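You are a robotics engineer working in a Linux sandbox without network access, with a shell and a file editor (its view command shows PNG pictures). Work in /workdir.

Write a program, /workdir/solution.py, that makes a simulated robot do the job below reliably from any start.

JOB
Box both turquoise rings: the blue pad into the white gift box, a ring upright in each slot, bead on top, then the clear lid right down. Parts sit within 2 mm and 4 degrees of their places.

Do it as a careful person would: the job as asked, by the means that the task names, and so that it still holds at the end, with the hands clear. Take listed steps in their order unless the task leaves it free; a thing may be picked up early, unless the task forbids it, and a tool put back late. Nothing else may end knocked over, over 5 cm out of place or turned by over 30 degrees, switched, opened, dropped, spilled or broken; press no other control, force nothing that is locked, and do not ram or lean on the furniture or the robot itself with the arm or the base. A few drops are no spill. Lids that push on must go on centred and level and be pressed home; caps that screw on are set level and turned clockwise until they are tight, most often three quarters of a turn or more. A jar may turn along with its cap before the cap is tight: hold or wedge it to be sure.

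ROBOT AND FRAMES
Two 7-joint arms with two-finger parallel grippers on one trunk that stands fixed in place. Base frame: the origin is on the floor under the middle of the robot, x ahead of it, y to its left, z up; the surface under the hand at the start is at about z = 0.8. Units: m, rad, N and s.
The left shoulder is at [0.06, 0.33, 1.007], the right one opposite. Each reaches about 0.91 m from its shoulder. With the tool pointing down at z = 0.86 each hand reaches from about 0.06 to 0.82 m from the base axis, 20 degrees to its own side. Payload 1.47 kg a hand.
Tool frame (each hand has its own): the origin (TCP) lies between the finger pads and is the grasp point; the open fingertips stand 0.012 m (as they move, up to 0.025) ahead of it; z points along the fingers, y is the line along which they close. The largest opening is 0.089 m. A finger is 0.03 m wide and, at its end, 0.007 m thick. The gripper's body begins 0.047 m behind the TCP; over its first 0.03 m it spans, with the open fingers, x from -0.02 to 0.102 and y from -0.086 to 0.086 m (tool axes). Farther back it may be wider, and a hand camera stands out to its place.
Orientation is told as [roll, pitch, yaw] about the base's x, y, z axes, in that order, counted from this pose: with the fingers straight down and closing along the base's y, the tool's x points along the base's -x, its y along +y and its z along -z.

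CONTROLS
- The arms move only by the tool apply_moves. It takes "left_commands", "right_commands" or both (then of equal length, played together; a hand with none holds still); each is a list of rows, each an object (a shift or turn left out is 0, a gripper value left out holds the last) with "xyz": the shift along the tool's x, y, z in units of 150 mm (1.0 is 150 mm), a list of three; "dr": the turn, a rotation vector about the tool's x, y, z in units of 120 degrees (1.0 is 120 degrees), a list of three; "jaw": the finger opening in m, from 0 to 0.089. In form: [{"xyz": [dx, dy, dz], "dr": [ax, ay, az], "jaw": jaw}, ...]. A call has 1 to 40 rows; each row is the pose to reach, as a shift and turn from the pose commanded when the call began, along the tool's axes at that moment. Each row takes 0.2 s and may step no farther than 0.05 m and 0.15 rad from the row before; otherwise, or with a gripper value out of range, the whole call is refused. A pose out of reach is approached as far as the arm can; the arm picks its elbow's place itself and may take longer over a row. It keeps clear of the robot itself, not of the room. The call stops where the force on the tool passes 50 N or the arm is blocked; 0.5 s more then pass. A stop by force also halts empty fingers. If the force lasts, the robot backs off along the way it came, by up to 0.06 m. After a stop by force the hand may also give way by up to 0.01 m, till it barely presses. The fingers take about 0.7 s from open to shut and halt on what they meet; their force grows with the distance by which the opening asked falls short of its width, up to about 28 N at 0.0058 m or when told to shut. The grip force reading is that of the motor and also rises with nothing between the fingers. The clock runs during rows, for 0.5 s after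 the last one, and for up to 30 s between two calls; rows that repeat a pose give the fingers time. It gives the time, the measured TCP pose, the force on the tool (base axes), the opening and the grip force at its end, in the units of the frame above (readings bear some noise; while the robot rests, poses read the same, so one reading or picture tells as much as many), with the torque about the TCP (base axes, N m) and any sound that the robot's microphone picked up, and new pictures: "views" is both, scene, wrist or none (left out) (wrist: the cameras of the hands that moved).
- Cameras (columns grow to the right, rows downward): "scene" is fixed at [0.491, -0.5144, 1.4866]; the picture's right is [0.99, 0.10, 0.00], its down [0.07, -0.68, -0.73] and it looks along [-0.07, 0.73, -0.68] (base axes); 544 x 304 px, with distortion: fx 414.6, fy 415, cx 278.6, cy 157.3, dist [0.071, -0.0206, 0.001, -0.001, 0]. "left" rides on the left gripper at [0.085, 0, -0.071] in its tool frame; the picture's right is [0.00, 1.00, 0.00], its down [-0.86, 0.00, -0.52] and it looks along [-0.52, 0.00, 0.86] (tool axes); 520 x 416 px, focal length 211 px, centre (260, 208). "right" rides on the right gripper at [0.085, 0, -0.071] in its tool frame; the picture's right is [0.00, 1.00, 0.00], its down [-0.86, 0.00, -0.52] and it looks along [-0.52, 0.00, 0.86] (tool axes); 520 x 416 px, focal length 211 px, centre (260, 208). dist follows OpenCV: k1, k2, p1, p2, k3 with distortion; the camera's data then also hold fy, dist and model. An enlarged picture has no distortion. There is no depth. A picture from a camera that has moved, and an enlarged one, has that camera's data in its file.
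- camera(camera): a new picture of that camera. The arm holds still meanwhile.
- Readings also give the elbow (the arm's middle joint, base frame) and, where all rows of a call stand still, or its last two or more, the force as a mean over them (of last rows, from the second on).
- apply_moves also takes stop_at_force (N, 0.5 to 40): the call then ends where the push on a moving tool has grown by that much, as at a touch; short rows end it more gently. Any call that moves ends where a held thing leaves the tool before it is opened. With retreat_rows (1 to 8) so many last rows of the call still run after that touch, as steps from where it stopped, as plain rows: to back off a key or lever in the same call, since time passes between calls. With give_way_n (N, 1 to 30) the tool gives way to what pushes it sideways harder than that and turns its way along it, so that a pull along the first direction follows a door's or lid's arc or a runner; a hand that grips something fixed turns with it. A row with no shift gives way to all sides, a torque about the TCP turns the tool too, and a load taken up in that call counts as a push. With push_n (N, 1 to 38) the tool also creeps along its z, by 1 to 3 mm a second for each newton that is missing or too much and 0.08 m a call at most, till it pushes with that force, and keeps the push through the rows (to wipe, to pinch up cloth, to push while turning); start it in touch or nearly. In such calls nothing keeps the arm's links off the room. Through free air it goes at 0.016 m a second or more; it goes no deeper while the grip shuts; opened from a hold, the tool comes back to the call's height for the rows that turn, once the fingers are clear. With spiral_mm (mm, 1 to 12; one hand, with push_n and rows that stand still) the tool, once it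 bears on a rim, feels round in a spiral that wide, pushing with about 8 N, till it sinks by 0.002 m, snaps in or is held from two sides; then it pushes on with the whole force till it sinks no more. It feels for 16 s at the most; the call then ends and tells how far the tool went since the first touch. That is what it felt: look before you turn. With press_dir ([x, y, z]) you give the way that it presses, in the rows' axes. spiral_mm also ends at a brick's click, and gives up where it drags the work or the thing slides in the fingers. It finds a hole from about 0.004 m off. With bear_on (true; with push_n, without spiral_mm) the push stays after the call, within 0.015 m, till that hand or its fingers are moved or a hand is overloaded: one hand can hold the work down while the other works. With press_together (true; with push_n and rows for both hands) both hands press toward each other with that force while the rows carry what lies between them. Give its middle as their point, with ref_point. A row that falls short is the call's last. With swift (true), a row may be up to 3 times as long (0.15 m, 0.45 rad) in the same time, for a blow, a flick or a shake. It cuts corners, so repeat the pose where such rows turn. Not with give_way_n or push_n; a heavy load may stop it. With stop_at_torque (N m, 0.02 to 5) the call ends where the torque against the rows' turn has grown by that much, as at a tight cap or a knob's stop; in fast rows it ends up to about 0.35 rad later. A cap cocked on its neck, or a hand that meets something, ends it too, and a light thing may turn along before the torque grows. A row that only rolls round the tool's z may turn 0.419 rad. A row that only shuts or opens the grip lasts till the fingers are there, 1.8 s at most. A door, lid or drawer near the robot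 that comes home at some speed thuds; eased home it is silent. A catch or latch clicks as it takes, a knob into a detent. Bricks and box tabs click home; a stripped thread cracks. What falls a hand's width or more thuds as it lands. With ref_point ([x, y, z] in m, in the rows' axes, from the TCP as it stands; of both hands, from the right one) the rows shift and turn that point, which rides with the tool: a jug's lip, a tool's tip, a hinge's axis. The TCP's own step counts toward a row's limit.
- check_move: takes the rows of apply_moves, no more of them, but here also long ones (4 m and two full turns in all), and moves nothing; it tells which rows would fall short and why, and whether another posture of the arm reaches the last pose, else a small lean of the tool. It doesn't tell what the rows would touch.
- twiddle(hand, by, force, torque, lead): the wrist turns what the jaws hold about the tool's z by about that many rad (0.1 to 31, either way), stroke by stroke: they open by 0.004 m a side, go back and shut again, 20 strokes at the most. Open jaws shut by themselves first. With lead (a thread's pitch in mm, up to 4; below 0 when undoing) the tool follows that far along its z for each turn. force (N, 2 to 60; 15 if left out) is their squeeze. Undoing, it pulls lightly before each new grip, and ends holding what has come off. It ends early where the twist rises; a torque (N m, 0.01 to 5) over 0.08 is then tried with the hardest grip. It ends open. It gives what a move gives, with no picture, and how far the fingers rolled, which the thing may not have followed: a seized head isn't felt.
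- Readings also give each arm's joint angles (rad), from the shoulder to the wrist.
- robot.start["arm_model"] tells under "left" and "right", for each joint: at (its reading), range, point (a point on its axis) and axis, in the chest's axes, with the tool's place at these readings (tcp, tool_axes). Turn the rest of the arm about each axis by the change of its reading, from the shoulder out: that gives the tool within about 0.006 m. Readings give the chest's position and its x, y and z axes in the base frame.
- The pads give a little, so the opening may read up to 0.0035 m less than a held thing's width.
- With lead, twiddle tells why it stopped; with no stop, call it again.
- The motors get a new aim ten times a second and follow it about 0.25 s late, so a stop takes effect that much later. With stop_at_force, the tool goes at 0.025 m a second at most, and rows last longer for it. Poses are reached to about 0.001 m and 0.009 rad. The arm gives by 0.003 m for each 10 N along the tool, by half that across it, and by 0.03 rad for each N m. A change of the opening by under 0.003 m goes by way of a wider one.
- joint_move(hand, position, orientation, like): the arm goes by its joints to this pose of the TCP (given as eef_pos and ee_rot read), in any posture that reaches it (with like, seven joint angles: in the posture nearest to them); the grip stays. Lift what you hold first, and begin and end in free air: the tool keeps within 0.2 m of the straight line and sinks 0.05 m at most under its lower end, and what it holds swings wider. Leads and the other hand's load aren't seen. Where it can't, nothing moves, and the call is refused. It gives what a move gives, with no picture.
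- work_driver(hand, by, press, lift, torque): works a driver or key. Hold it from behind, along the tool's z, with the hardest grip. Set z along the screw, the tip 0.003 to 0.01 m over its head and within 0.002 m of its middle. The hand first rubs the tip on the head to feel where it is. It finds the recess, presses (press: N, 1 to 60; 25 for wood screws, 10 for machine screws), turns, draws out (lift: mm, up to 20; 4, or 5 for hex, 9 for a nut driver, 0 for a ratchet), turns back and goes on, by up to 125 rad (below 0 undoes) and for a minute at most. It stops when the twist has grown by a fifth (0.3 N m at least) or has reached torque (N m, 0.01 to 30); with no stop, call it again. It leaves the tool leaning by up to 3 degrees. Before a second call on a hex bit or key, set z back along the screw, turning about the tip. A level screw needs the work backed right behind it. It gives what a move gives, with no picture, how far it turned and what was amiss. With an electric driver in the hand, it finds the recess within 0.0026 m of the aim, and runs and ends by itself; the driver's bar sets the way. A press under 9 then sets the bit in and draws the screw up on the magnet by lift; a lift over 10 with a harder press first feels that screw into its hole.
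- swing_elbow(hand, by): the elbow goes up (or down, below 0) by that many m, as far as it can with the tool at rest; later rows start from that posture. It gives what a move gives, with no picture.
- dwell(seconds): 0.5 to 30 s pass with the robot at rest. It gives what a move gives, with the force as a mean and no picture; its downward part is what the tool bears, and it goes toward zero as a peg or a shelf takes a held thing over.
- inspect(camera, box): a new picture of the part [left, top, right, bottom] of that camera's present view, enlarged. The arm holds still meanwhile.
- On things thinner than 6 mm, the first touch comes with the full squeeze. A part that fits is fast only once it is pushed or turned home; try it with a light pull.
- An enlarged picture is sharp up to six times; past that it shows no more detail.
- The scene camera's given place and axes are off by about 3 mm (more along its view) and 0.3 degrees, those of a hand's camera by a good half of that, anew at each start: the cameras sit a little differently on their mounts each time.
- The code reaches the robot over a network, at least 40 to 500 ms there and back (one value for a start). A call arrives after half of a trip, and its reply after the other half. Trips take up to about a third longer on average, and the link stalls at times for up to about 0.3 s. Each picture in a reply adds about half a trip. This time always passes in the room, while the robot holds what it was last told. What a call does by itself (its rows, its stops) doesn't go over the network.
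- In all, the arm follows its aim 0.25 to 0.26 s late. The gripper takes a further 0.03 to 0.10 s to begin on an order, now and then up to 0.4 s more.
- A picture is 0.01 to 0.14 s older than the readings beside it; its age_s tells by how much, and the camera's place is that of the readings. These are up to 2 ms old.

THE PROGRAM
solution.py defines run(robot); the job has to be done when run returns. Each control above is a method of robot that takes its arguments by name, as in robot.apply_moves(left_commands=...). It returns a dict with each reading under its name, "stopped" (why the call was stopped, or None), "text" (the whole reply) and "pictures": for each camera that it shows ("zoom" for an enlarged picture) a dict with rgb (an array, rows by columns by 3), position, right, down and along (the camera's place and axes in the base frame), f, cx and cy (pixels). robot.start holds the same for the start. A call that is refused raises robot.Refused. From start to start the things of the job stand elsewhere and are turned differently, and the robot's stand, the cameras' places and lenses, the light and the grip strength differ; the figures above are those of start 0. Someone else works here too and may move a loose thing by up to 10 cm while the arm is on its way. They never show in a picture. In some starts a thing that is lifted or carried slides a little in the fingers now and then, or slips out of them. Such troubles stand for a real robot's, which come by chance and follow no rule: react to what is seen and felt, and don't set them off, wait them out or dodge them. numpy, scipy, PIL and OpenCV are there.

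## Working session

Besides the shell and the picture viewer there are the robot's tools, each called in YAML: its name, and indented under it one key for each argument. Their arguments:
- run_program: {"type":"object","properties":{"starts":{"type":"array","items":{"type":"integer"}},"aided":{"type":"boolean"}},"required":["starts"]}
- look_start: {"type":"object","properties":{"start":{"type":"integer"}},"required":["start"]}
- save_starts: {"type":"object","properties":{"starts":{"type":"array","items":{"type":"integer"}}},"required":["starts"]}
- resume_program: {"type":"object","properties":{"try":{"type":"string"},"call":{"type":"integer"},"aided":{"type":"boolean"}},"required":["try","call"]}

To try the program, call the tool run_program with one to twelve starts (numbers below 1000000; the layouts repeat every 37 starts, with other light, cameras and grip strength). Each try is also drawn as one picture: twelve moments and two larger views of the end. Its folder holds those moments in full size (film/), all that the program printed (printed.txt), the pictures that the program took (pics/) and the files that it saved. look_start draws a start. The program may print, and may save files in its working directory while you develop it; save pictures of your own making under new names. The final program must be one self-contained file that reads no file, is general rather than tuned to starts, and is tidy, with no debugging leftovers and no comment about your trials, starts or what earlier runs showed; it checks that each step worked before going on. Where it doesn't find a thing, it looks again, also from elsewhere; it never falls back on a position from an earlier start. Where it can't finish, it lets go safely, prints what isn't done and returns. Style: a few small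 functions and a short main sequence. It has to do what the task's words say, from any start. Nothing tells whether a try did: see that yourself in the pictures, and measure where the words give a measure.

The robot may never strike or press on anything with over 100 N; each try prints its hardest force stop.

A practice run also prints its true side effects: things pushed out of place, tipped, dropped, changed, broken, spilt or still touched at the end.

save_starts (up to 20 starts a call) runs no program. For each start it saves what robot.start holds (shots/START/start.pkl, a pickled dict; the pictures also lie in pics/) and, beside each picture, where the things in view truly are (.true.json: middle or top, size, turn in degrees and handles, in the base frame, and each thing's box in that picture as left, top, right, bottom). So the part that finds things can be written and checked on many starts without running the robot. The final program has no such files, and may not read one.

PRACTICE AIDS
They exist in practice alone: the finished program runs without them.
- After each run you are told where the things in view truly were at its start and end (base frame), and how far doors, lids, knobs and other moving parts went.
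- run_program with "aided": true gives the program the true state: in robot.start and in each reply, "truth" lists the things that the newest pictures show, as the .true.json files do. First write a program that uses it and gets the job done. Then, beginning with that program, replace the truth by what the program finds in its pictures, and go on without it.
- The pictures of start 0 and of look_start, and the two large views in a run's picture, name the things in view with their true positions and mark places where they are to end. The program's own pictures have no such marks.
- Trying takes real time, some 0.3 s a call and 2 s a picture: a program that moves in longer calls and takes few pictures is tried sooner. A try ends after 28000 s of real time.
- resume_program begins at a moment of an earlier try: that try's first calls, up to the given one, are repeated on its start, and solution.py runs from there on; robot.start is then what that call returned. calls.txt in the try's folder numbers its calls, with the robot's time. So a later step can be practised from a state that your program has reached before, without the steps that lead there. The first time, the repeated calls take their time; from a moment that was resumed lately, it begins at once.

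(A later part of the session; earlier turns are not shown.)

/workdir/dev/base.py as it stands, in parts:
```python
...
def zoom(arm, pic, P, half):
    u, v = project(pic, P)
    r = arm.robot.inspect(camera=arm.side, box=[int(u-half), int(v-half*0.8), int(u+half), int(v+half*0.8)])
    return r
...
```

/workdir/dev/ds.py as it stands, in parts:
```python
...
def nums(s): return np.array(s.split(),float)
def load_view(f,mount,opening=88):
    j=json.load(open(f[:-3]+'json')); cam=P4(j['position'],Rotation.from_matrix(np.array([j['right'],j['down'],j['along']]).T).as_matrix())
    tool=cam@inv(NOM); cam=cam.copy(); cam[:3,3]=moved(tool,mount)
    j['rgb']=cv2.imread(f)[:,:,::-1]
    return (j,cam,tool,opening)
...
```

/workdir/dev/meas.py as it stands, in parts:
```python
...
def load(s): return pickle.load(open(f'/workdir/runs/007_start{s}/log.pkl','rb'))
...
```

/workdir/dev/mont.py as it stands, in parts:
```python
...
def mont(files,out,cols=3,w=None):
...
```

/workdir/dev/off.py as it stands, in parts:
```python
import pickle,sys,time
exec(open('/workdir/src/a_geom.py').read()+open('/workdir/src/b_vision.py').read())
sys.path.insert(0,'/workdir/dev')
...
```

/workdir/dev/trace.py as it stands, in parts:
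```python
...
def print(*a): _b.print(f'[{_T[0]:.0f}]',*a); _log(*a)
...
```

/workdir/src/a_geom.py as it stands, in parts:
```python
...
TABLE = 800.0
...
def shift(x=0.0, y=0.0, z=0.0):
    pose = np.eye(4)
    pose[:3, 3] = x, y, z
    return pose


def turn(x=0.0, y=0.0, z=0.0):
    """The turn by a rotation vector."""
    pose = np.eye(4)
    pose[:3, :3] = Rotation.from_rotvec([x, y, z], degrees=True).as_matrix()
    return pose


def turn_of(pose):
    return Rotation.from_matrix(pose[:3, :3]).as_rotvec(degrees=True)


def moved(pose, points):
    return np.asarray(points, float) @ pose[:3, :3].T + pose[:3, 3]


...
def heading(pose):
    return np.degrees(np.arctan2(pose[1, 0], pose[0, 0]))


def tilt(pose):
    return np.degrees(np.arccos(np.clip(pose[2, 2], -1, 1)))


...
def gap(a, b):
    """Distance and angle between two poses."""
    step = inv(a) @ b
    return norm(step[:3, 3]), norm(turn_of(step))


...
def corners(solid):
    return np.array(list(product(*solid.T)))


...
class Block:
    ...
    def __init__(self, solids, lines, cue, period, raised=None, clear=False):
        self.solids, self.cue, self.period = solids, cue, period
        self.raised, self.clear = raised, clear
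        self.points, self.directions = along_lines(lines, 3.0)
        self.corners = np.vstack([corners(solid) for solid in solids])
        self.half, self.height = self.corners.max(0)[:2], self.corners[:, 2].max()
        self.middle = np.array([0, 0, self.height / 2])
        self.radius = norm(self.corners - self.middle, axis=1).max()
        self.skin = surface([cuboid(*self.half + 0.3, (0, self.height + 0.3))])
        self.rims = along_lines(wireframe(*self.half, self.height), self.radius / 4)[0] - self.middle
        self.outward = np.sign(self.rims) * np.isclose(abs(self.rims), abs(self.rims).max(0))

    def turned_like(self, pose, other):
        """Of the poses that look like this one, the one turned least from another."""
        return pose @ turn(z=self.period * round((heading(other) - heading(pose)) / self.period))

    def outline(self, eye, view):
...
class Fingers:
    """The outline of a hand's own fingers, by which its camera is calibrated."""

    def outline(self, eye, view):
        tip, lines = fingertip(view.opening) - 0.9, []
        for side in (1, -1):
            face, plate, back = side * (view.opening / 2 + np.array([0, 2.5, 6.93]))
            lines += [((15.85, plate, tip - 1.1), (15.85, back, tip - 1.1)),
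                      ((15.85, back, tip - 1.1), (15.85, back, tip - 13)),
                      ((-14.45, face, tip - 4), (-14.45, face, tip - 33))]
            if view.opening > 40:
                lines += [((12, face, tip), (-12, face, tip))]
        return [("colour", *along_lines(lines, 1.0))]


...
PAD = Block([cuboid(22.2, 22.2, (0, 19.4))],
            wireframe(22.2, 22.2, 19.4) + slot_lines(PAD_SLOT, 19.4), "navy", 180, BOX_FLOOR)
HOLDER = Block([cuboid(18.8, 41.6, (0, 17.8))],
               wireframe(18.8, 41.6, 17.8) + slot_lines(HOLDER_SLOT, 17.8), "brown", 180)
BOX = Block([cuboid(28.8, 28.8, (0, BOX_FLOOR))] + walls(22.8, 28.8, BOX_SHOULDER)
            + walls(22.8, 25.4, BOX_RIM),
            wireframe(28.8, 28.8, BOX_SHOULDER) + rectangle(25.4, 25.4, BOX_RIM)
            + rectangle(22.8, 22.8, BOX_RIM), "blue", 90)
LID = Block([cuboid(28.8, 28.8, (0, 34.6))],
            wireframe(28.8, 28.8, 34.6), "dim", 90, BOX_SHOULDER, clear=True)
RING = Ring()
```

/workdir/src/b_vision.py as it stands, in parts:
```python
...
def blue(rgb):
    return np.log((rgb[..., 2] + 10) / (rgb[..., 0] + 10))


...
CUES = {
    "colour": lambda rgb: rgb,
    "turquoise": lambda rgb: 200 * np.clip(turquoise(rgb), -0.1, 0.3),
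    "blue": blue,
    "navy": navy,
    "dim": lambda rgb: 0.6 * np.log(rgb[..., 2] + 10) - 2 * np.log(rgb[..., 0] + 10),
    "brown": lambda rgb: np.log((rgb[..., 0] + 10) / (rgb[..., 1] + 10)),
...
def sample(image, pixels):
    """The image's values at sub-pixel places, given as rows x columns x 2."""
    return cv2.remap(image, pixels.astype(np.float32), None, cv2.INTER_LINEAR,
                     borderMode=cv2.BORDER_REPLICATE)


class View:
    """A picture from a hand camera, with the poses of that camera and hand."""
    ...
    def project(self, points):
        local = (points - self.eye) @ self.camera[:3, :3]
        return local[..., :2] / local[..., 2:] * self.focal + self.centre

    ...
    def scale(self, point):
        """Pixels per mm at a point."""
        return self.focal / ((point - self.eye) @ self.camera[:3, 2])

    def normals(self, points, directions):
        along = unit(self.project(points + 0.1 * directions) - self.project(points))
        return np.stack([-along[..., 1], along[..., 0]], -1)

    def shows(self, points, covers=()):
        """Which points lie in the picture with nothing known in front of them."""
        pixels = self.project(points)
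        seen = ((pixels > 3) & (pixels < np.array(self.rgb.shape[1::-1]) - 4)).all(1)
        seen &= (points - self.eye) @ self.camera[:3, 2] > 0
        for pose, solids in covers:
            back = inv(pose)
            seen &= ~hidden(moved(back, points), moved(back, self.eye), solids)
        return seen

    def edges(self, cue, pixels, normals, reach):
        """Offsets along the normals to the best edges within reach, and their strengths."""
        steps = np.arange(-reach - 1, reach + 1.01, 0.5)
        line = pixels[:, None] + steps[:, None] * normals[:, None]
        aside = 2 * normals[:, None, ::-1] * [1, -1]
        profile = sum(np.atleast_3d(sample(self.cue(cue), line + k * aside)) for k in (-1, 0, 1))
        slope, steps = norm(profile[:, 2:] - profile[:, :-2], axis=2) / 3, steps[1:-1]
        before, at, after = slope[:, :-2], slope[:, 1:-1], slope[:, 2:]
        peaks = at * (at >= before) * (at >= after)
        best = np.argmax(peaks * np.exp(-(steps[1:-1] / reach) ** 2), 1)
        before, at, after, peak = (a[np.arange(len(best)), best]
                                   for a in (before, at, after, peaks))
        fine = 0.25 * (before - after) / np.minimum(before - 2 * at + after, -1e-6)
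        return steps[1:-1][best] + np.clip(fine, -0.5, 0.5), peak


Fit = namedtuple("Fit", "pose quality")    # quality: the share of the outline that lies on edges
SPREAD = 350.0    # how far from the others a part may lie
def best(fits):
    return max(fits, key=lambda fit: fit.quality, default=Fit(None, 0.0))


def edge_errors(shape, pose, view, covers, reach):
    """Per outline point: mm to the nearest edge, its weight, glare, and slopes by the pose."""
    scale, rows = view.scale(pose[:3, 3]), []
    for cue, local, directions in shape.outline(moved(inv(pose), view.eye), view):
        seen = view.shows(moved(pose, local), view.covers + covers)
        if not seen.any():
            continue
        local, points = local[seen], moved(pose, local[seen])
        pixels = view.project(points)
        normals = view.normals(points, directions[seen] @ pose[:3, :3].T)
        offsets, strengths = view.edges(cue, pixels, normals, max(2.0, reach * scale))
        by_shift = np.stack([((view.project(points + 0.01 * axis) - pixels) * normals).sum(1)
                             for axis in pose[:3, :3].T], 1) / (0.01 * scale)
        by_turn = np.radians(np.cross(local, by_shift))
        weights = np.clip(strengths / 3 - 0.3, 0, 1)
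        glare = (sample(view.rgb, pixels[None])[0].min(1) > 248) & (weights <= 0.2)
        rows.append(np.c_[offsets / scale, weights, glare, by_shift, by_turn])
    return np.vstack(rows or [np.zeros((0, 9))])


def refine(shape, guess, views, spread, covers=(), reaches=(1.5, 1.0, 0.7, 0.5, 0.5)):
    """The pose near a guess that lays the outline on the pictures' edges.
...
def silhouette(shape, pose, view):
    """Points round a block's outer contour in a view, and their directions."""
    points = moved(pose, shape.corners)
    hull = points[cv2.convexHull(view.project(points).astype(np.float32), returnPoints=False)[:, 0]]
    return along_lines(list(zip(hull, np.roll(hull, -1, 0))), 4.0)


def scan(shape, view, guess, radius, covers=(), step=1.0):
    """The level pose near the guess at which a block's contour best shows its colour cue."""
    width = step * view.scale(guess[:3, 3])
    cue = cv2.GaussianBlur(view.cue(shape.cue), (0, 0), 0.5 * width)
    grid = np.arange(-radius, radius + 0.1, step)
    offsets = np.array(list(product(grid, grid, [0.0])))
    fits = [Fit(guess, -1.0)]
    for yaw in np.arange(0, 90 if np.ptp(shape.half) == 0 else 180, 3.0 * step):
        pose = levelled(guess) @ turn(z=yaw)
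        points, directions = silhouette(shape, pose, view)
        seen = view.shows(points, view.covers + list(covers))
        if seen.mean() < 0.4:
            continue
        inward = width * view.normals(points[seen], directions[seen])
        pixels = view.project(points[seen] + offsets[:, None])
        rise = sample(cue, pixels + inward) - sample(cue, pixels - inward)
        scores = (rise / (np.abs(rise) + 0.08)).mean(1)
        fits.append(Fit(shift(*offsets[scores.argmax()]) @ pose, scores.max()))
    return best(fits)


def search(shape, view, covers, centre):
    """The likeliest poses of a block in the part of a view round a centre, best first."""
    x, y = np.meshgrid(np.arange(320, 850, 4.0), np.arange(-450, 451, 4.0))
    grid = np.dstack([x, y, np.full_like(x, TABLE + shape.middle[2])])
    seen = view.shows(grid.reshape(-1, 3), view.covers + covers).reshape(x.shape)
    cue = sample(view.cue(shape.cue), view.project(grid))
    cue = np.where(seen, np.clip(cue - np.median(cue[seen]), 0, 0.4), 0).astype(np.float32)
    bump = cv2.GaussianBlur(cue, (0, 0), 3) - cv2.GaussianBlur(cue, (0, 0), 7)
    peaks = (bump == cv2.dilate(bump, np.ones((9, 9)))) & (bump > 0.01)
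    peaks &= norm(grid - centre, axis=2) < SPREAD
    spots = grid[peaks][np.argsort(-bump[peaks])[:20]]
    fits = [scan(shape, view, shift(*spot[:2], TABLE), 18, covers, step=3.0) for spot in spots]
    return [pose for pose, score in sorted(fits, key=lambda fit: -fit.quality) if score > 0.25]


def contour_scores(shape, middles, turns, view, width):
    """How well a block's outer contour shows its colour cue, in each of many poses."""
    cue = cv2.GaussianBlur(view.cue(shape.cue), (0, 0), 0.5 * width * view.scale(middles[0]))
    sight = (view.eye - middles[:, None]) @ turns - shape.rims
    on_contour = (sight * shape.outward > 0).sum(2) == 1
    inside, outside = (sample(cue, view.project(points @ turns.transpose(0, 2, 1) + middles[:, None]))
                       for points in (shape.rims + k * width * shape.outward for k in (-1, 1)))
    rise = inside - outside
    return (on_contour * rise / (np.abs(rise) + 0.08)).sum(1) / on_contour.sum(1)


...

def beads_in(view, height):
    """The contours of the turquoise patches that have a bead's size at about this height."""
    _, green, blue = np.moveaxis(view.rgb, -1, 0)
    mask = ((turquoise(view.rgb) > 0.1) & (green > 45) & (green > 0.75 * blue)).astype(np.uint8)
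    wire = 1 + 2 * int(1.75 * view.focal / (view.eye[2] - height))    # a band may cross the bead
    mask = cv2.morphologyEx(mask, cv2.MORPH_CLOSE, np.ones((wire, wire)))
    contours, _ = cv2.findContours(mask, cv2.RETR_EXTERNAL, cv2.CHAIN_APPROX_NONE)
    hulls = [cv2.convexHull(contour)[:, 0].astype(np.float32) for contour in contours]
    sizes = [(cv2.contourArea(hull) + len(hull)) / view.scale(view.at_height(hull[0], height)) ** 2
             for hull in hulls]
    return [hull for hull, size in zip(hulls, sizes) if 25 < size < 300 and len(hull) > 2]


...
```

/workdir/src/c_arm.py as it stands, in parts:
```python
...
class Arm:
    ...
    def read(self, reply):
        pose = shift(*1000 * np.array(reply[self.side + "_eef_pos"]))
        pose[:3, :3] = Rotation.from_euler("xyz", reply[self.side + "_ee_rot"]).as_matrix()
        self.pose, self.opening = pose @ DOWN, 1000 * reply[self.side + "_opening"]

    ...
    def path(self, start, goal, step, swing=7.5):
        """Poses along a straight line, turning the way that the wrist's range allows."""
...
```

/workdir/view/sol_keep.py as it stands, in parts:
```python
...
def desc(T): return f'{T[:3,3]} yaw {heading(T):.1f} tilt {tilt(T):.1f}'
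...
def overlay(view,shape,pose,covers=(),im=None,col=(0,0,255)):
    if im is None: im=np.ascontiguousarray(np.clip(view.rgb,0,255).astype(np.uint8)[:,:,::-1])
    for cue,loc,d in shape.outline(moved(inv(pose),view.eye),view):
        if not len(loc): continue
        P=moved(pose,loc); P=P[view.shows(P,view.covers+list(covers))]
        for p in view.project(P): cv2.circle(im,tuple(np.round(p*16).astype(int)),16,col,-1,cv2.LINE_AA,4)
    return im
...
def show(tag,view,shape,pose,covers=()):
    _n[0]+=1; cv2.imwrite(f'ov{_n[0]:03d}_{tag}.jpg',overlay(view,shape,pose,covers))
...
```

View /workdir/view/a.png

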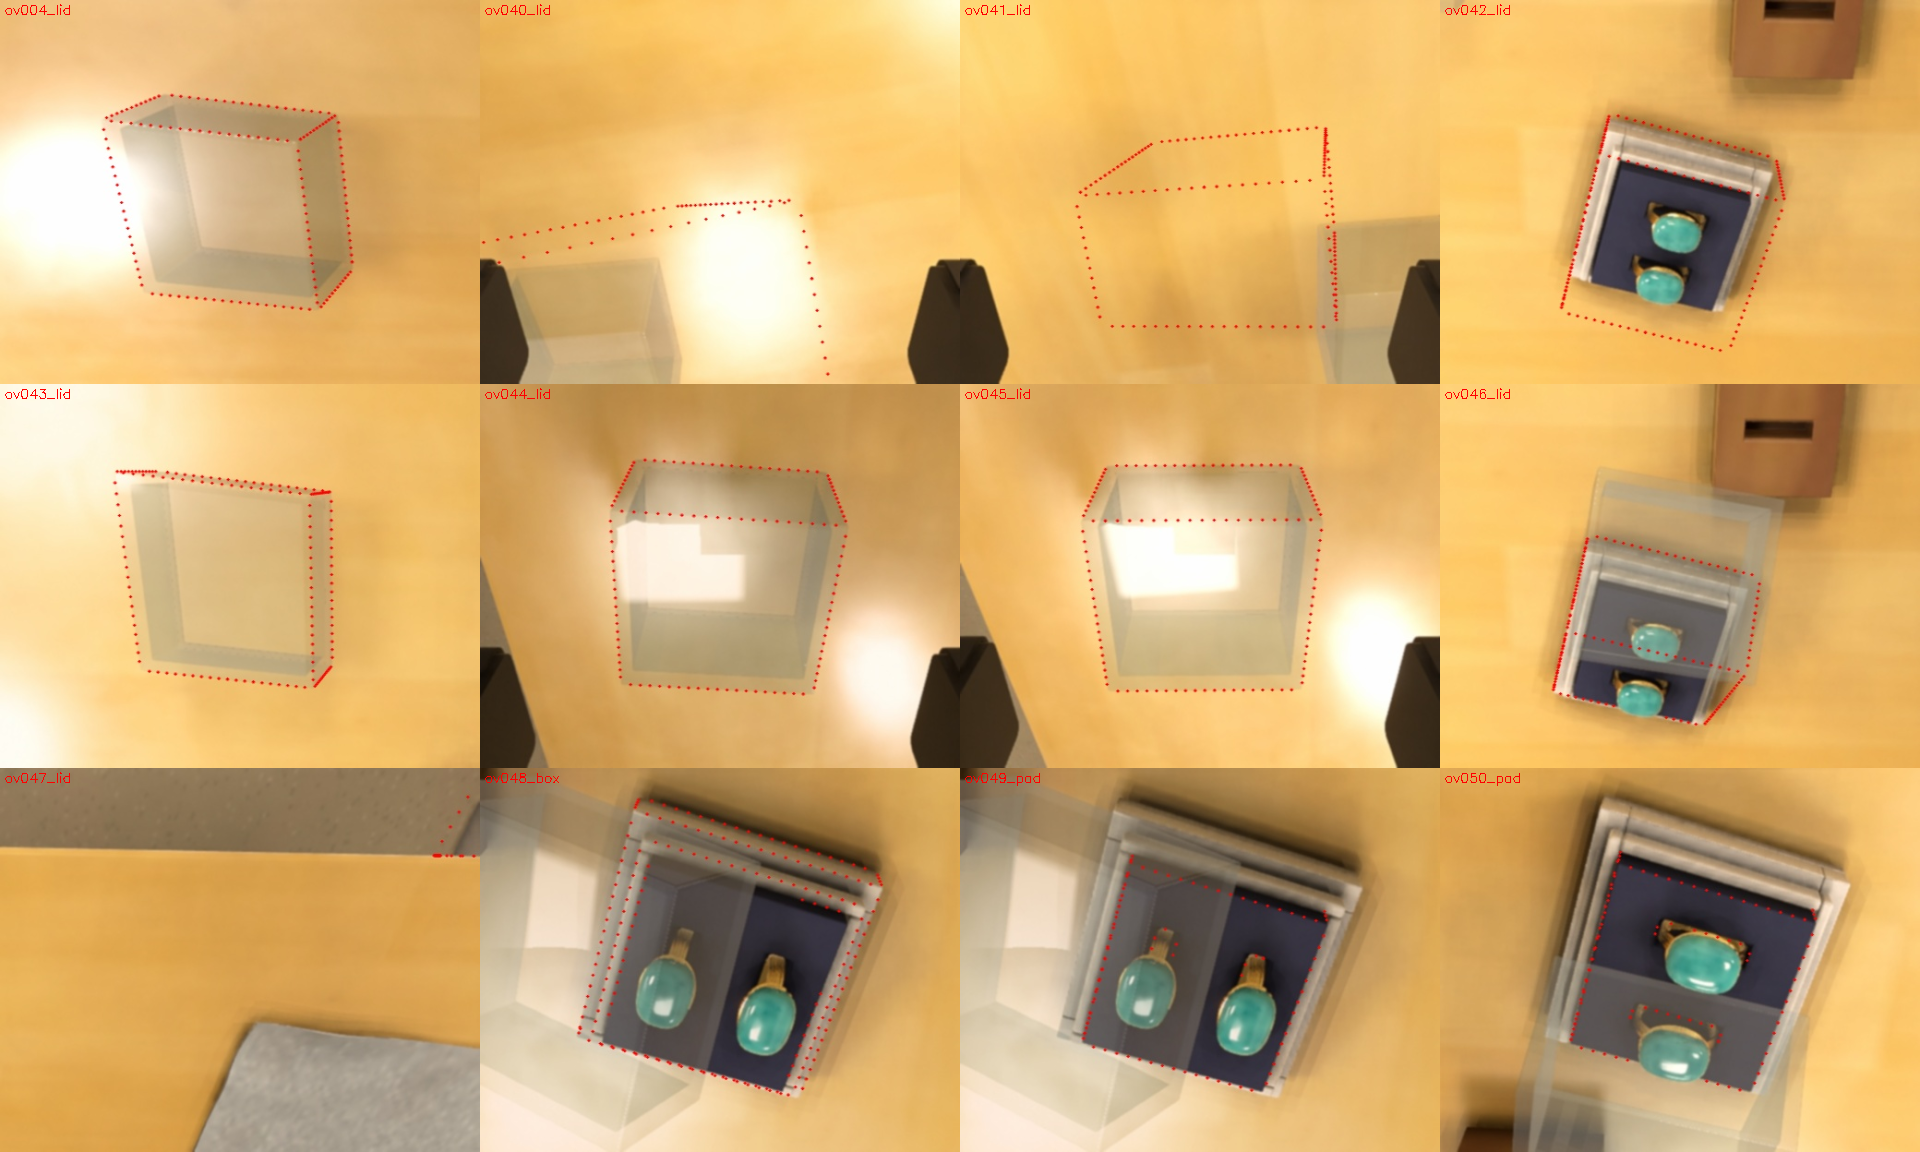

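```bash
cd /workdir && python3 - <<'E'
def sub(f,a,b,n=1):
    s=open(f).read(); assert s.count(a)>=1,(f,a); open(f,'w').write(s.replace(a,b) if n==0 else s.replace(a,b,n))
A,B,C,D,E,F=['src/'+n for n in('a_geom.py','b_vision.py','c_arm.py','d_bench.py','e_plan.py','f_steps.py')]
sub(A,'''        return pose @ turn(z=self.period * round((heading(other) - heading(pose)) / self.period))
''','''        alike = [pose @ turn(z=yaw) for yaw in range(0, 360, self.period)]
        return min(alike, key=lambda pose: gap(pose, other)[1])
''')
sub(A,'''        self.rims = along''','''        self.top = self.skin[self.skin[:, 2] > self.height]
        self.rims = along''')
sub(A,'''    """The outline of a hand's own fingers, by which its camera is calibrated."""
''','''    """The outline of a hand's own fingers, by which its camera is calibrated."""

    clear = False
''')
sub(B,'''    def shows(self, points, covers=()):
        """Which points lie in the picture with nothing known in front of them."""
''','''    def shows(self, points, covers=(), clear=False):
        """Which points lie in the picture with nothing known in front, nor behind a clear part."""
''')
sub(B,'''        for pose, solids in covers:
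            back = inv(pose)
''','''        points = 2 * points - self.eye if clear else points
        for pose, solids in covers:
            back = inv(pose)
''')
sub(B,'''    def edges(self, cue''','''    def tint(self, shape, covers, width):
        """A block's colour cue, blurred by so many pixels; unknown where others show through."""
        cue = cv2.GaussianBlur(self.cue(shape.cue), (0, 0), 0.5 * width)
        for pose, solids in covers if shape.clear else ():
            points = moved(pose, np.vstack([corners(solid) for solid in solids]))
            if (self.scale(points) > 0).all():
                hull = cv2.convexHull(self.project(points).astype(np.int32))
                cv2.fillConvexPoly(cue, hull, np.nan)
        return cue

    def edges(self, cue''')
sub(B,"seen = view.shows(moved(pose, local), view.covers + covers)","seen = view.shows(moved(pose, local), view.covers + covers, shape.clear)")
sub(B,'''def scan(shape''','''def contrast(inside, outside):
    """How surely a colour cue rises across a contour, from -1 to 1."""
    rise = np.nan_to_num(inside - outside)
    return rise / (np.abs(rise) + 0.08)


def scan(shape''')
sub(B,'''    cue = cv2.GaussianBlur(view.cue(shape.cue), (0, 0), 0.5 * width)
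    grid''','''    cue = view.tint(shape, covers, width)
    grid''')
sub(B,'''        rise = sample(cue, pixels + inward) - sample(cue, pixels - inward)
        scores = (rise / (np.abs(rise) + 0.08)).mean(1)
''','''        scores = contrast(sample(cue, pixels + inward), sample(cue, pixels - inward)).mean(1)
''')
sub(B,'''def search(shape, view, covers, centre):''','''def search(shape, view, covers, centre, spread):''')
sub(B,"axis=2) < SPREAD","axis=2) < spread")
s=open(B).read()
i=s.index('def contour_scores('); j=s.index('def beads_in(')
s=s[:i]+'''def contour_scores(shape, middles, turns, view, cue, width):
    """How well a block's outer contour shows its colour cue, in each of many poses."""
    sight = (view.eye - middles[:, None]) @ turns - shape.rims
    on_contour = (sight * shape.outward > 0).sum(2) == 1
    sides = [(shape.rims + side * shape.outward) @ turns.transpose(0, 2, 1) + middles[:, None]
             for side in (-width, width)]
    scores = contrast(*(sample(cue, view.project(points)) for points in sides))
    return np.average(scores, axis=1, weights=on_contour)


def tumbled(shape, guess, views, covers, doubt):
    """Likely poses of a block that lies anyhow near a guess: a crowd of poses climbs to them."""
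    random, count = np.random.default_rng(0), 12000
    angles = random.uniform((0, -20, 0), (360, 110, 90), (count, 3)).clip(0, (360, 90, 90))
    angles[::2, 2] = 0    # most often it rests on a whole edge
    turns = Rotation.from_euler("ZYZ", angles, degrees=True).as_matrix()
    middles = moved(guess, shape.middle) + random.uniform(-doubt, doubt, (count, 3))
    middles[:, 2] = TABLE - (turns[:, 2] @ shape.rims.T).min(1) + 40 * random.random(count) ** 3

    def scores(middles, turns):
        foot = middles[:, 2] + (turns[:, 2] @ shape.rims.T).min(1) - TABLE
        return -0.05 * abs(foot - foot.clip(-2, 40)) + sum(
            contour_scores(shape, middles, turns, *seen, width) for seen in zip(views, cues))

    for width, count in (4, 240), (3, 120), (2, 60), (1.3, 30), (0.8, 10):
        cues = [view.tint(shape, covers, width * view.scale(guess[:3, 3])) for view in views]
        kept = np.argsort(-scores(middles, turns))[:count]
        for _ in range(8):
            steps = random.normal(0, 0.7 * width, (8 * count, 6))
            steps[:count] = 0
            middles = np.tile(middles[kept], (8, 1)) + steps[:, :3]
            turns = Rotation.from_rotvec(steps[:, 3:] / 30).as_matrix() @ np.tile(turns[kept], (8, 1, 1))
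            kept = scores(middles, turns).reshape(8, -1).argmax(0) * count + np.arange(count)
        middles, turns = middles[kept], turns[kept]
    poses = np.tile(np.eye(4), (count, 1, 1))
    poses[:, :3, :3], poses[:, :3, 3] = turns, middles
    return list(poses @ shift(*-shape.middle))


def refine_block(shape, guess, views, covers):
    """As refine, for a block. Enough of it must show; a pad must be dark blue, and its slots
    tell how it is turned."""
    spread = (2, 2, 2, 2, 2, 3) if shape.raised else (2, 2, 0.1, 0.1, 0.1, 3)
    fit = refine(shape, guess, views, spread, covers)
    shown = np.mean([view.shows(moved(fit.pose, shape.rims + shape.middle), covers * shape.clear, True)
                     for view in views])
    if shape is PAD:
        across = refine(shape, fit.pose @ turn(z=90), views, spread, covers)
        fit = across if across.quality > fit.quality + 0.04 else fit
        view, top = views[-1], moved(fit.pose, PAD.top)
        top = top[view.shows(top, view.covers + covers)]
        if not len(top) or (sample(view.cue("navy"), view.project(top[None])) > 0.15).mean() < 0.4:
            shown = 0
    return Fit(fit.pose, fit.quality * min(1, shown / 0.25))


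def right_way_up(shape, fit, views, covers):
    """A fit or the same upside down: the pad's top shows slots, and the lid's top is hazy."""
    def merit(fit):
        if shape is PAD:
            shown = any(moved(inv(fit.pose), view.eye)[2] > PAD.height + 20 for view in views)
            return fit.quality + 0.12 * shown
        top = moved(fit.pose, LID.top)
        return np.mean(np.hstack([
            sample(view.cue("blue"), view.project(top[None]))[0][view.shows(top, view.covers + covers, True)]
            for view in views]))

    flipped = refine_block(shape, fit.pose @ shift(z=shape.height) @ turn(x=180), views, covers)
    return max(fit, flipped, key=merit)


def fit_block(shape, guess, views, covers, doubt=0):
    """A block's pose near a guess: standing within 15 mm of it, or lying anyhow within doubt."""
    feet = [TABLE + 0.3, TABLE + 0.3 + (shape.raised or 0)]
    if not shape.raised:
        feet, guess = feet[:1], shift(*guess[:2, 3], feet[0]) @ turn(z=heading(guess))
    fit = refine_block(shape, guess, views, covers)
    for foot in feet:
        if fit.quality < 0.9:
            level = scan(shape, views[-1], shift(z=foot - guess[2, 3]) @ guess, 15, covers).pose
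            starts = [level] + [shift(*step, 0) @ level for step in product((-1.2, 1.2), repeat=2)]
            fit = best([fit] + [refine_block(shape, start, views, covers) for start in starts])
    if fit.quality < 0.8 and doubt:
        fit = best([fit] + [refine_block(shape, start, views, covers)
                            for start in tumbled(shape, guess, views, covers, doubt)])
    if doubt:
        fit = right_way_up(shape, fit, views, covers)
    return Fit(shape.turned_like(fit.pose, guess), fit.quality)


'''+s[j:]
open(B,'w').write(s)
E
cat > dev/t19.py <<'E'
# lid fits in recorded zoom views; args: run, times of the trace's lid fits
exec(open('/workdir/dev/ds.py').read().split("if __name__")[0])
def mounts_of(d): return {l.split()[2]:nums(re.findall(r'\[([^\]]*)\]',l)[1]) for l in open(d+'/trace.txt') if ' cal ' in l}
def zooms(d):
    calls=[l for l in open(d+'/calls.txt') if 'inspect' in l]; zs=sorted(glob.glob(d+'/pics/*zoom.png')); ms=mounts_of(d)
    return [(float(l.split()[1]),f,l) for l,f in zip(calls,zs)],ms
def view_of(z,ms):
    j=json.load(open(z[1][:-3]+'json')); side=[s for s in ms if s in z[2]] or [s for s in ms if s in str(j)] or ['right']
    return View(*load_view(z[1],ms[side[0]]))
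def grown(s,g): return [x+[[-g],[g]] for x in s]
def sheet(ims,cols=4,w=400):
    fs=[]
    for k,im in enumerate(ims): fs.append(f'view/p{k:02d}.jpg'); cv2.imwrite(fs[-1],im)
    os.system(f'python3 dev/mont.py view/a.png {cols} {w} '+' '.join(fs))
if __name__=='__main__':
    d='runs/023_start3'; Z,ms=zooms(d)
    print([(z[0]) for z in Z if 400<z[0]<700]); print(Z[5][2], open(Z[5][1][:-3]+'json').read()[:400])
    box=shift(568.4,-106.1,800.3)@turn(z=76.7); pad=box@shift(z=3.8)
    covers=[(box,grown(BOX.solids,2)),(pad,grown(PAD.solids,2))]+[(pad@shift(y=y,z=18.3),grown(RING.solids,2)) for y in(10.45,-10.45)]+[(shift(470.4,-67.4,800.3)@turn(z=90),grown(HOLDER.solids,2))]
    ims=[]
    def at(t): return [view_of(z,ms) for z in Z if abs(z[0]-t)<2.1][0]
    import sys
    for z in Z:
        if 415<z[0]<530:
            v=view_of(z,ms)
            if not v.shows(box[None,:3,3])[0] or v.scale(box[:3,3])>7: continue
            t=time.time(); r=fit_block(LID,box@shift(z=11.8),[v],covers,35)
            print(z[0],moved(r.pose,LID.middle),desc(r.pose),round(r.quality,2),f'{time.time()-t:.1f}s'); ims.append(overlay(v,LID,r.pose))
    sheet(ims)
E
python3 dev/t19.py
```

```text
[406.1, 423.9, 425.6, 431.0, 436.8, 440.7, 472.8, 476.1, 482.4, 488.2, 501.5, 507.5, 514.8, 524.8, 534.3, 551.7, 557.7, 570.9, 582.9, 593.4, 600.2, 606.3, 619.3, 630.8, 636.8, 649.7, 655.6, 661.6, 669.6, 675.4, 688.6]
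18 23.7 s inspect
 {"position": [0.4238, -0.112, 1.0906], "right": [-0.0158, 0.9999, -0.002], "down": [0.8554, 0.0146, 0.5176], "along": [0.5176, 0.0065, -0.8556], "f": 894.1, "cx": 739.7, "cy": 407.5, "age_s": 0.027}
423.9 [ 562.96 -102.72  816.66] [ 563.2  -102.21  799.37] yaw 75.9 tilt 1.9 0.6 2.5s
431.0 [ 568.4 -106.1  829.4] [ 568.4 -106.1  812.1] yaw 76.7 tilt 0.0 0.0 1.2s
472.8 [ 562.78 -103.63  817.79] [ 562.8  -103.44  835.09] yaw -102.9 tilt 179.4 0.65 2.7s
482.4 [ 556.96 -102.45  839.25] [ 555.97 -116.42  829.1 ] yaw 60.8 tilt 54.1 0.56 2.8s
488.2 [572.38 -89.77 852.34] [589.12 -94.   853.5 ] yaw 75.0 tilt 93.8 0.71 2.7s
501.5 [ 593.55 -110.7   864.92] [ 609.26 -114.33  858.65] yaw 75.9 tilt 68.8 0.84 2.5s
507.5 [533.36 -93.61 858.24] [548.44 -96.24 850.19] yaw 83.1 tilt 62.2 0.81 2.6s
514.8 [569.45 -88.51 828.9 ] [571.65 -71.37 828.26] yaw 92.9 tilt 87.9 0.64 2.8s
524.8 [ 555.69 -105.66  831.02] [ 562.17 -106.92  847.01] yaw 75.8 tilt 157.6 0.62 2.0s
numpy/_core/fromnumeric.py:3860: RuntimeWarning: Mean of empty slice.
  return _methods._mean(a, axis=axis, dtype=dtype,
numpy/_core/_methods.py:144: RuntimeWarning: invalid value encountered in divide
  ret = ret.dtype.type(ret / rcount)
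```

View /workdir/view/a.png

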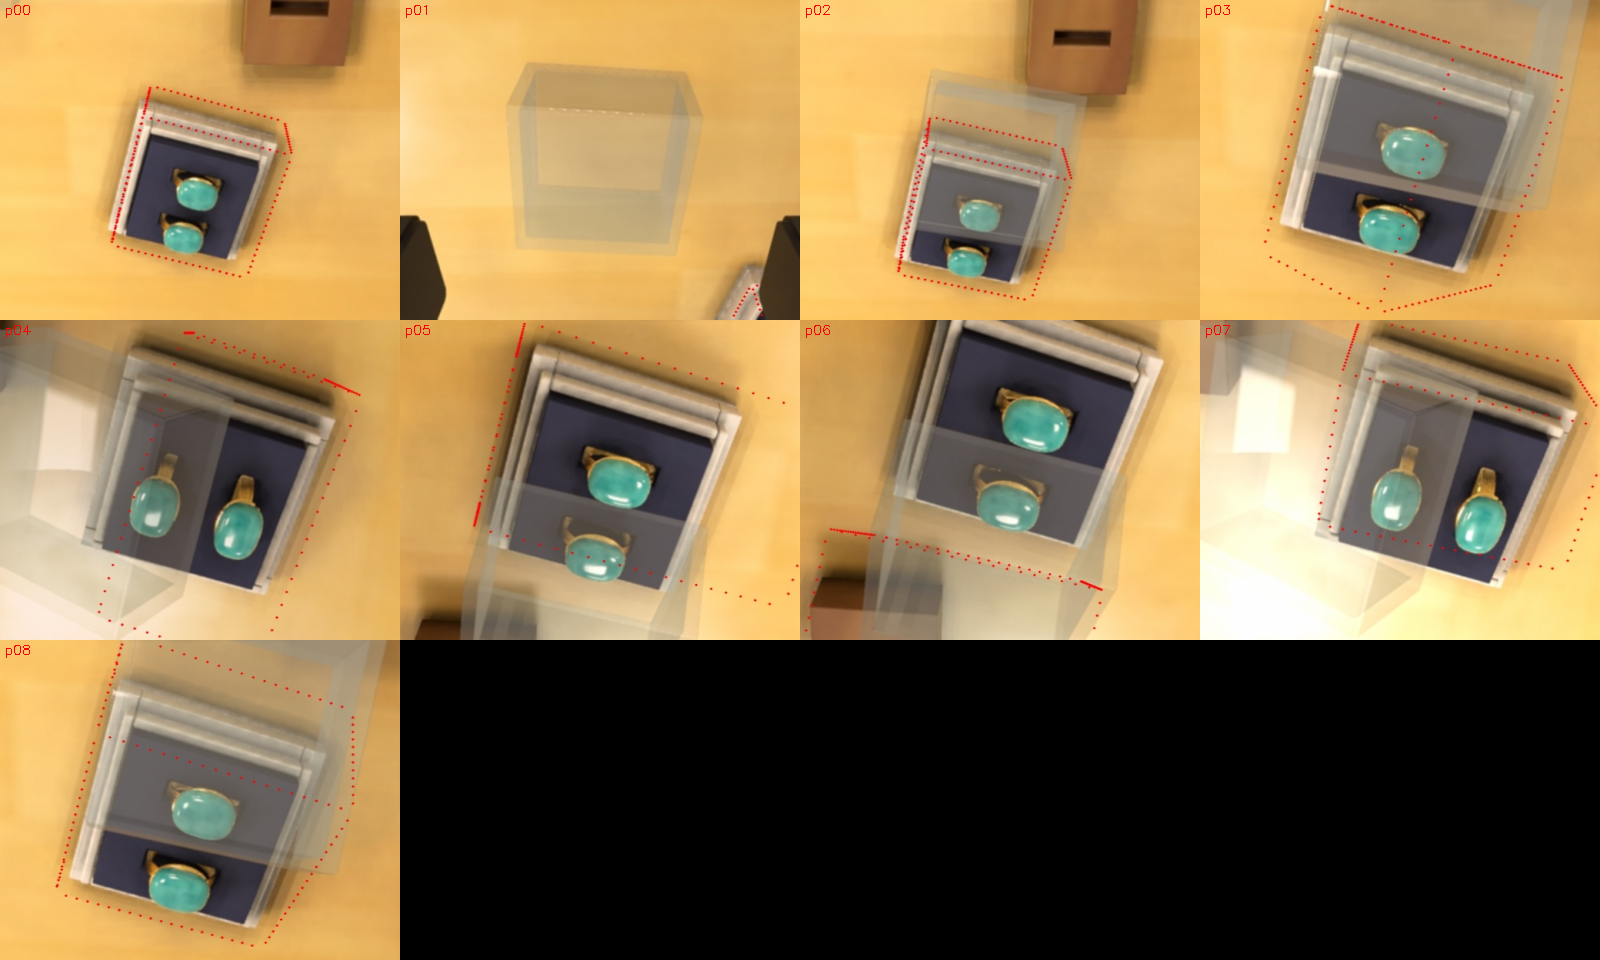

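```bash
cd /workdir && cat > dev/t20.py <<'E'
# dataset of lid views (on table / seated) and of box views without lid
exec(open('/workdir/dev/t19.py').read().split("\nif __name__")[0])
data=[]
for d in sorted(glob.glob('runs/01[3-6]_*')+glob.glob('runs/02[1-3]_*')):
    if not os.path.exists(d+'/trace.txt'): continue
    ovs=sorted(glob.glob(d+'/ov*.jpg')); zs=sorted(glob.glob(d+'/pics/*zoom.png')); ms=list(mounts_of(d).values())
    small=np.array([cv2.resize(cv2.imread(z),(26,20),interpolation=cv2.INTER_AREA) for z in zs],float)
    L=open(d+'/trace.txt').readlines(); lids=[o for o in ovs if o.endswith('lid.jpg')]; k=0; known={}; n=0
    for l in L:
        m=re.search(r'fit (pad|box|holder|lid) \[([^\]]*)\] yaw (\S+) tilt (\S+) q (\S+) (\d)',l)
        if not m: continue
        pose=shift(*nums(m[2]))@turn(z=float(m[3])); q=float(m[5])
        if m[1]!='lid':
            if q>.72 and float(m[4])<3: known[m[1]]=pose
            continue
        ov=lids[k] if k<len(lids) else None; k+=1
        if ov is None or float(m[4])>3 or 'box' not in known: continue
        near=norm((pose-known['box'])[:2,3])
        kind='seated' if near<2.5 and m[6]=='2' and q>.6 else 'table' if near>50 and q>.8 and pose[2,3]<803 and 400<pose[0,3]<760 else None
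        if not kind: continue
        o=cv2.resize(cv2.imread(ov),(26,20),interpolation=cv2.INTER_AREA); i=np.abs(small-o).mean((1,2,3)).argmin()
        sh=dict(pad=PAD,box=BOX,holder=HOLDER); cov=[(p,grown(sh[nm].solids,2)) for nm,p in known.items()]
        if kind=='seated': cov+=[(known['pad']@shift(y=y,z=18.3),grown(RING.solids,2)) for y in(10.45,-10.45)]
        def bestview(i):
            c=[load_view(zs[i],mm) for mm in ms]
            return max(c,key=lambda r:refine(LID,pose,[View(*r)],(.05,)*6,cov).quality)
        raw=[bestview(j) for j in range(i-int(m[6])+1,i+1)]
        data.append(dict(run=d[5:],kind=kind,raw=raw,pose=pose,covers=cov,q=q,box=known['box']))
print(Counter((x['kind'],len(x['raw'])) for x in data)); pickle.dump(data,open('dev/lids.pkl','wb'))
E
python3 dev/t20.py
cat > dev/t21.py <<'E'
exec(open('/workdir/dev/t19.py').read().split("\nif __name__")[0])
data=pickle.load(open('dev/lids.pkl','rb'))
def haze(k,e,s=1): return lambda rgb:-s*np.log(norm(rgb-k*np.median(rgb[...,1]),axis=-1)+e)
def opp(a,b): return lambda rgb: a*np.log(rgb[...,2]+10)-b*np.log(rgb[...,0]+10)
C=dict(dim=opp(.6,2),blue=blue,mid=opp(1,1.3),h95=haze(.95,10),h85=haze(.85,10),h80=haze(.8,20),
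  sat=lambda rgb:blue(rgb)+0.1*np.log(270-rgb[...,0]), sat2=lambda rgb:blue(rgb)+0.02*(255-rgb[...,0]).clip(0,15))
Z,ms=zooms('runs/023_start3'); box=shift(568.4,-106.1,800.3)@turn(z=76.7); pad=box@shift(z=3.8)
covers=[(box,grown(BOX.solids,2)),(pad,grown(PAD.solids,2))]+[(pad@shift(y=y,z=18.3),grown(RING.solids,2)) for y in(10.45,-10.45)]+[(shift(470.4,-67.4,800.3)@turn(z=90),grown(HOLDER.solids,2))]
def score(p,v,cov,w=1.0): return contour_scores(LID,moved(p,LID.middle)[None],p[None,:3,:3],v,v.tint(LID,cov,w*v.scale(p[:3,3])),w)[0]
for nm,f in C.items():
    CUES['dim']=f; out=[]
    for kind in('table','seated'):
        s=[score(x['pose'],View(*r),x['covers']) for x in data if x['kind']==kind for r in x['raw']]
        out+=[kind,np.percentile(s,[0,3,10,50])]
    for t in(423.9,472.8):
        v=view_of([z for z in Z if z[0]==t][0],ms); P=tumbled(LID,box@shift(z=12),[v],covers,35); p=max(P,key=lambda p:score(p,v,covers)); out+=[round(score(p,v,covers),2),moved(p,LID.middle).round(),round(tilt(p))]
    print(nm,*out)
E
python3 dev/t21.py
```

```text
Counter({('table', 1): 48, ('seated', 2): 18, ('table', 2): 17})
dim table [0.44 0.57 0.61 0.72] seated [0.15 0.16 0.22 0.42] 0.54 [ 549. -107.  850.] 33 0.55 [ 551. -107.  845.] 23
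blue table [0.28 0.35 0.44 0.59] seated [0.17 0.2  0.21 0.37] 0.3 [547. -48. 854.] 25 0.42 [540. -98. 832.] 14
mid table [0.37 0.43 0.53 0.65] seated [0.2  0.21 0.22 0.4 ] 0.3 [ 558. -136.  841.] 83 0.45 [532. -98. 832.] 94
h95 table [-0.09  0.27  0.4   0.67] seated [0.08 0.09 0.24 0.37] 0.26 [534. -98. 868.] 31 0.5 [ 527. -100.  831.] 104
h85 table [0.17 0.49 0.61 0.74] seated [-0.17 -0.16  0.23  0.39] 0.47 [ 543. -106.  853.] 21 0.56 [ 544. -108.  859.] 32
h80 table [0.26 0.51 0.6  0.73] seated [-0.17 -0.16  0.19  0.37] 0.56 [ 548. -107.  850.] 30 0.61 [ 544. -107.  858.] 33
sat table [0.44 0.48 0.54 0.66] seated [0.2  0.21 0.24 0.4 ] 0.31 [ 558. -133.  841.] 85 0.45 [ 526. -100.  837.] 82
sat2 table [0.36 0.41 0.5  0.64] seated [0.2  0.21 0.23 0.37] 0.39 [ 532. -101.  874.] 58 0.52 [ 531. -104.  869.] 57
```

```bash
cd /workdir && python3 - <<'E'
def sub(f,a,b,n=1):
    s=open(f).read(); assert s.count(a)>=1,(f,a); open(f,'w').write(s.replace(a,b) if n==0 else s.replace(a,b,n))
A,B,C,D,E,F=['src/'+n for n in('a_geom.py','b_vision.py','c_arm.py','d_bench.py','e_plan.py','f_steps.py')]
sub(A,'"dim", 90','"haze", 90')
sub(B,'''    "dim": lambda rgb: 0.6 * np.log(rgb[..., 2] + 10) - 2 * np.log(rgb[..., 0] + 10),''','''    "haze": lambda rgb: blue(rgb) + 0.1 * np.log(270 - rgb[..., 0]),''')
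s=open(B).read()
i=s.index('def refine_block('); j=s.index('def right_way_up(')
s=s[:i]+'''def stands_out(shape, pose, view, covers):
    """How well a block's colour cue sets it off, over as much of its contour as can show."""
    points, directions = silhouette(shape, pose, view)
    inward = view.scale(pose[:3, 3]) * view.normals(points, directions)
    pixels = view.project(points) + np.array([inward, -inward])
    seen = view.shows(points, view.covers + covers, shape.clear)
    scores = contrast(*sample(view.cue(shape.cue), pixels))[seen]
    return scores.sum() / max(len(scores), 0.3 * len(points))


def refine_block(shape, guess, views, covers):
    """As refine, but a carried block must show its colour; the slots tell how a pad is turned."""
    if not shape.raised:
        return refine(shape, guess, views, (2, 2, 0.1, 0.1, 0.1, 3), covers)
    fit = refine(shape, guess, views, (2, 2, 2, 2, 2, 3), covers)
    if shape is PAD:
        across = refine(shape, fit.pose @ turn(z=90), views, (2, 2, 2, 2, 2, 3), covers)
        fit = across if across.quality > fit.quality + 0.04 else fit
    colour = np.mean([stands_out(shape, fit.pose, view, covers) for view in views])
    return Fit(fit.pose, fit.quality * np.clip(colour / 0.4, 0, 1))


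'''+s[j:]
s=s.replace('''        top = moved(fit.pose, LID.top)
        return np.mean(np.hstack([
            sample(view.cue("blue"), view.project(top[None]))[0][view.shows(top, view.covers + covers, True)]
            for view in views]))
''','''        top = moved(fit.pose, LID.top)
        haze = np.ma.array([sample(view.cue("haze"), view.project(top[None]))[0] for view in views],
                           mask=[~view.shows(top, view.covers + covers, True) for view in views])
        return haze.sum() / haze.count() if haze.count() else 0.0
''')
open(B,'w').write(s)
E
cat > dev/t22.py <<'E'
exec(open('/workdir/dev/t19.py').read().split("\nif __name__")[0])
data=pickle.load(open('dev/lids.pkl','rb')); ims=[]
for kind in('table','seated'):
    rows=[]
    for x in data:
        if x['kind']!=kind: continue
        V=[View(*r) for r in x['raw']]; r=fit_block(LID,x['pose'],V,x['covers']); w=right_way_up(LID,r,V,x['covers'])
        st=inv(x['box']@shift(z=11.8))@LID.turned_like(r.pose,x['box'])
        rows.append([x['q'],r.quality,np.mean([stands_out(LID,r.pose,v,x['covers']) for v in V]),tilt(w.pose)>90,*st[:3,3],*turn_of(st)])
        if r.quality<.7 or tilt(w.pose)>90: print(x['run'],kind,len(V),np.array(rows[-1][:4])); ims+=[overlay(V[-1],LID,r.pose)]
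    rows=np.array(rows); print(kind,np.percentile(rows[:,:3],[0,10,50],axis=0).T)
print(rows[:,4:]); sheet(ims[:12],4,400)
E
python3 dev/t22.py
```

```text
015_start9 table 2 [0.92 0.65 0.55 0.  ]
016_start4 table 1 [1.   0.9  0.71 1.  ]
016_start6 table 1 [1.   1.   0.76 1.  ]
016_start7 table 2 [0.88 0.6  0.61 0.  ]
016_start7 table 1 [0.94 0.94 0.67 1.  ]
021_start44 table 1 [0.92 0.92 0.7  1.  ]
021_start68 table 1 [0.96 0.96 0.43 1.  ]
022_start19 table 1 [0.98 0.98 0.74 1.  ]
023_start3 table 2 [0.97 0.93 0.7  1.  ]
023_start3 table 1 [1.   1.   0.67 1.  ]
table [[0.86 0.91 0.97]
 [0.6  0.85 0.96]
 [0.43 0.55 0.67]]
015_start9 seated 2 [0.79 0.67 0.61 0.  ]
016_start6 seated 2 [0.81 0.58 0.52 0.  ]
021_start42 seated 2 [0.92 0.94 0.78 1.  ]
021_start55 seated 2 [0.74 0.62 0.35 0.  ]
021_start62 seated 2 [0.95 0.68 0.63 0.  ]
seated [[0.69 0.78 0.89]
 [0.58 0.65 0.91]
 [0.35 0.49 0.64]]
[[ 0.79 -0.68  0.03  0.34 -0.33  0.33]
 [ 0.05 -0.33 -0.85  0.16 -0.15 -0.12]
 [-1.8  -0.09  0.72 -0.56  0.6  -0.37]
 [-0.52 -0.44 -1.39  0.42  0.77 -0.17]
 [-0.04 -0.27  0.07 -0.81  0.07  0.11]
 [ 0.64 -0.61  0.04  0.07 -0.42 -0.13]
 [ 0.36  1.18  0.38  0.11 -0.61  0.1 ]
 [-0.33  0.34 -0.89  0.36 -0.05  0.07]
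 [-2.74  0.65  0.27 -0.33 -0.4  -0.29]
 [-0.09  0.21  0.18  0.35  0.02 -0.36]
 [ 2.53 -1.13 -0.94 -0.14  0.06 -0.15]
 [ 1.33 -0.01 -0.42 -0.19 -0.13 -0.12]
 [ 1.22 -0.44  0.39  0.48  0.08  0.09]
 [ 0.21  0.03 -0.11  0.16  0.12  0.16]
 [ 2.9  -1.37 -1.71 -0.29 -0.18  0.1 ]
 [ 0.17  0.59  0.65 -0.05 -0.02  0.31]
 [ 0.09 -0.67 -0.39  1.63  0.26 -0.03]
 [-0.69  0.17  0.3  -0.69  0.06 -0.38]]
```

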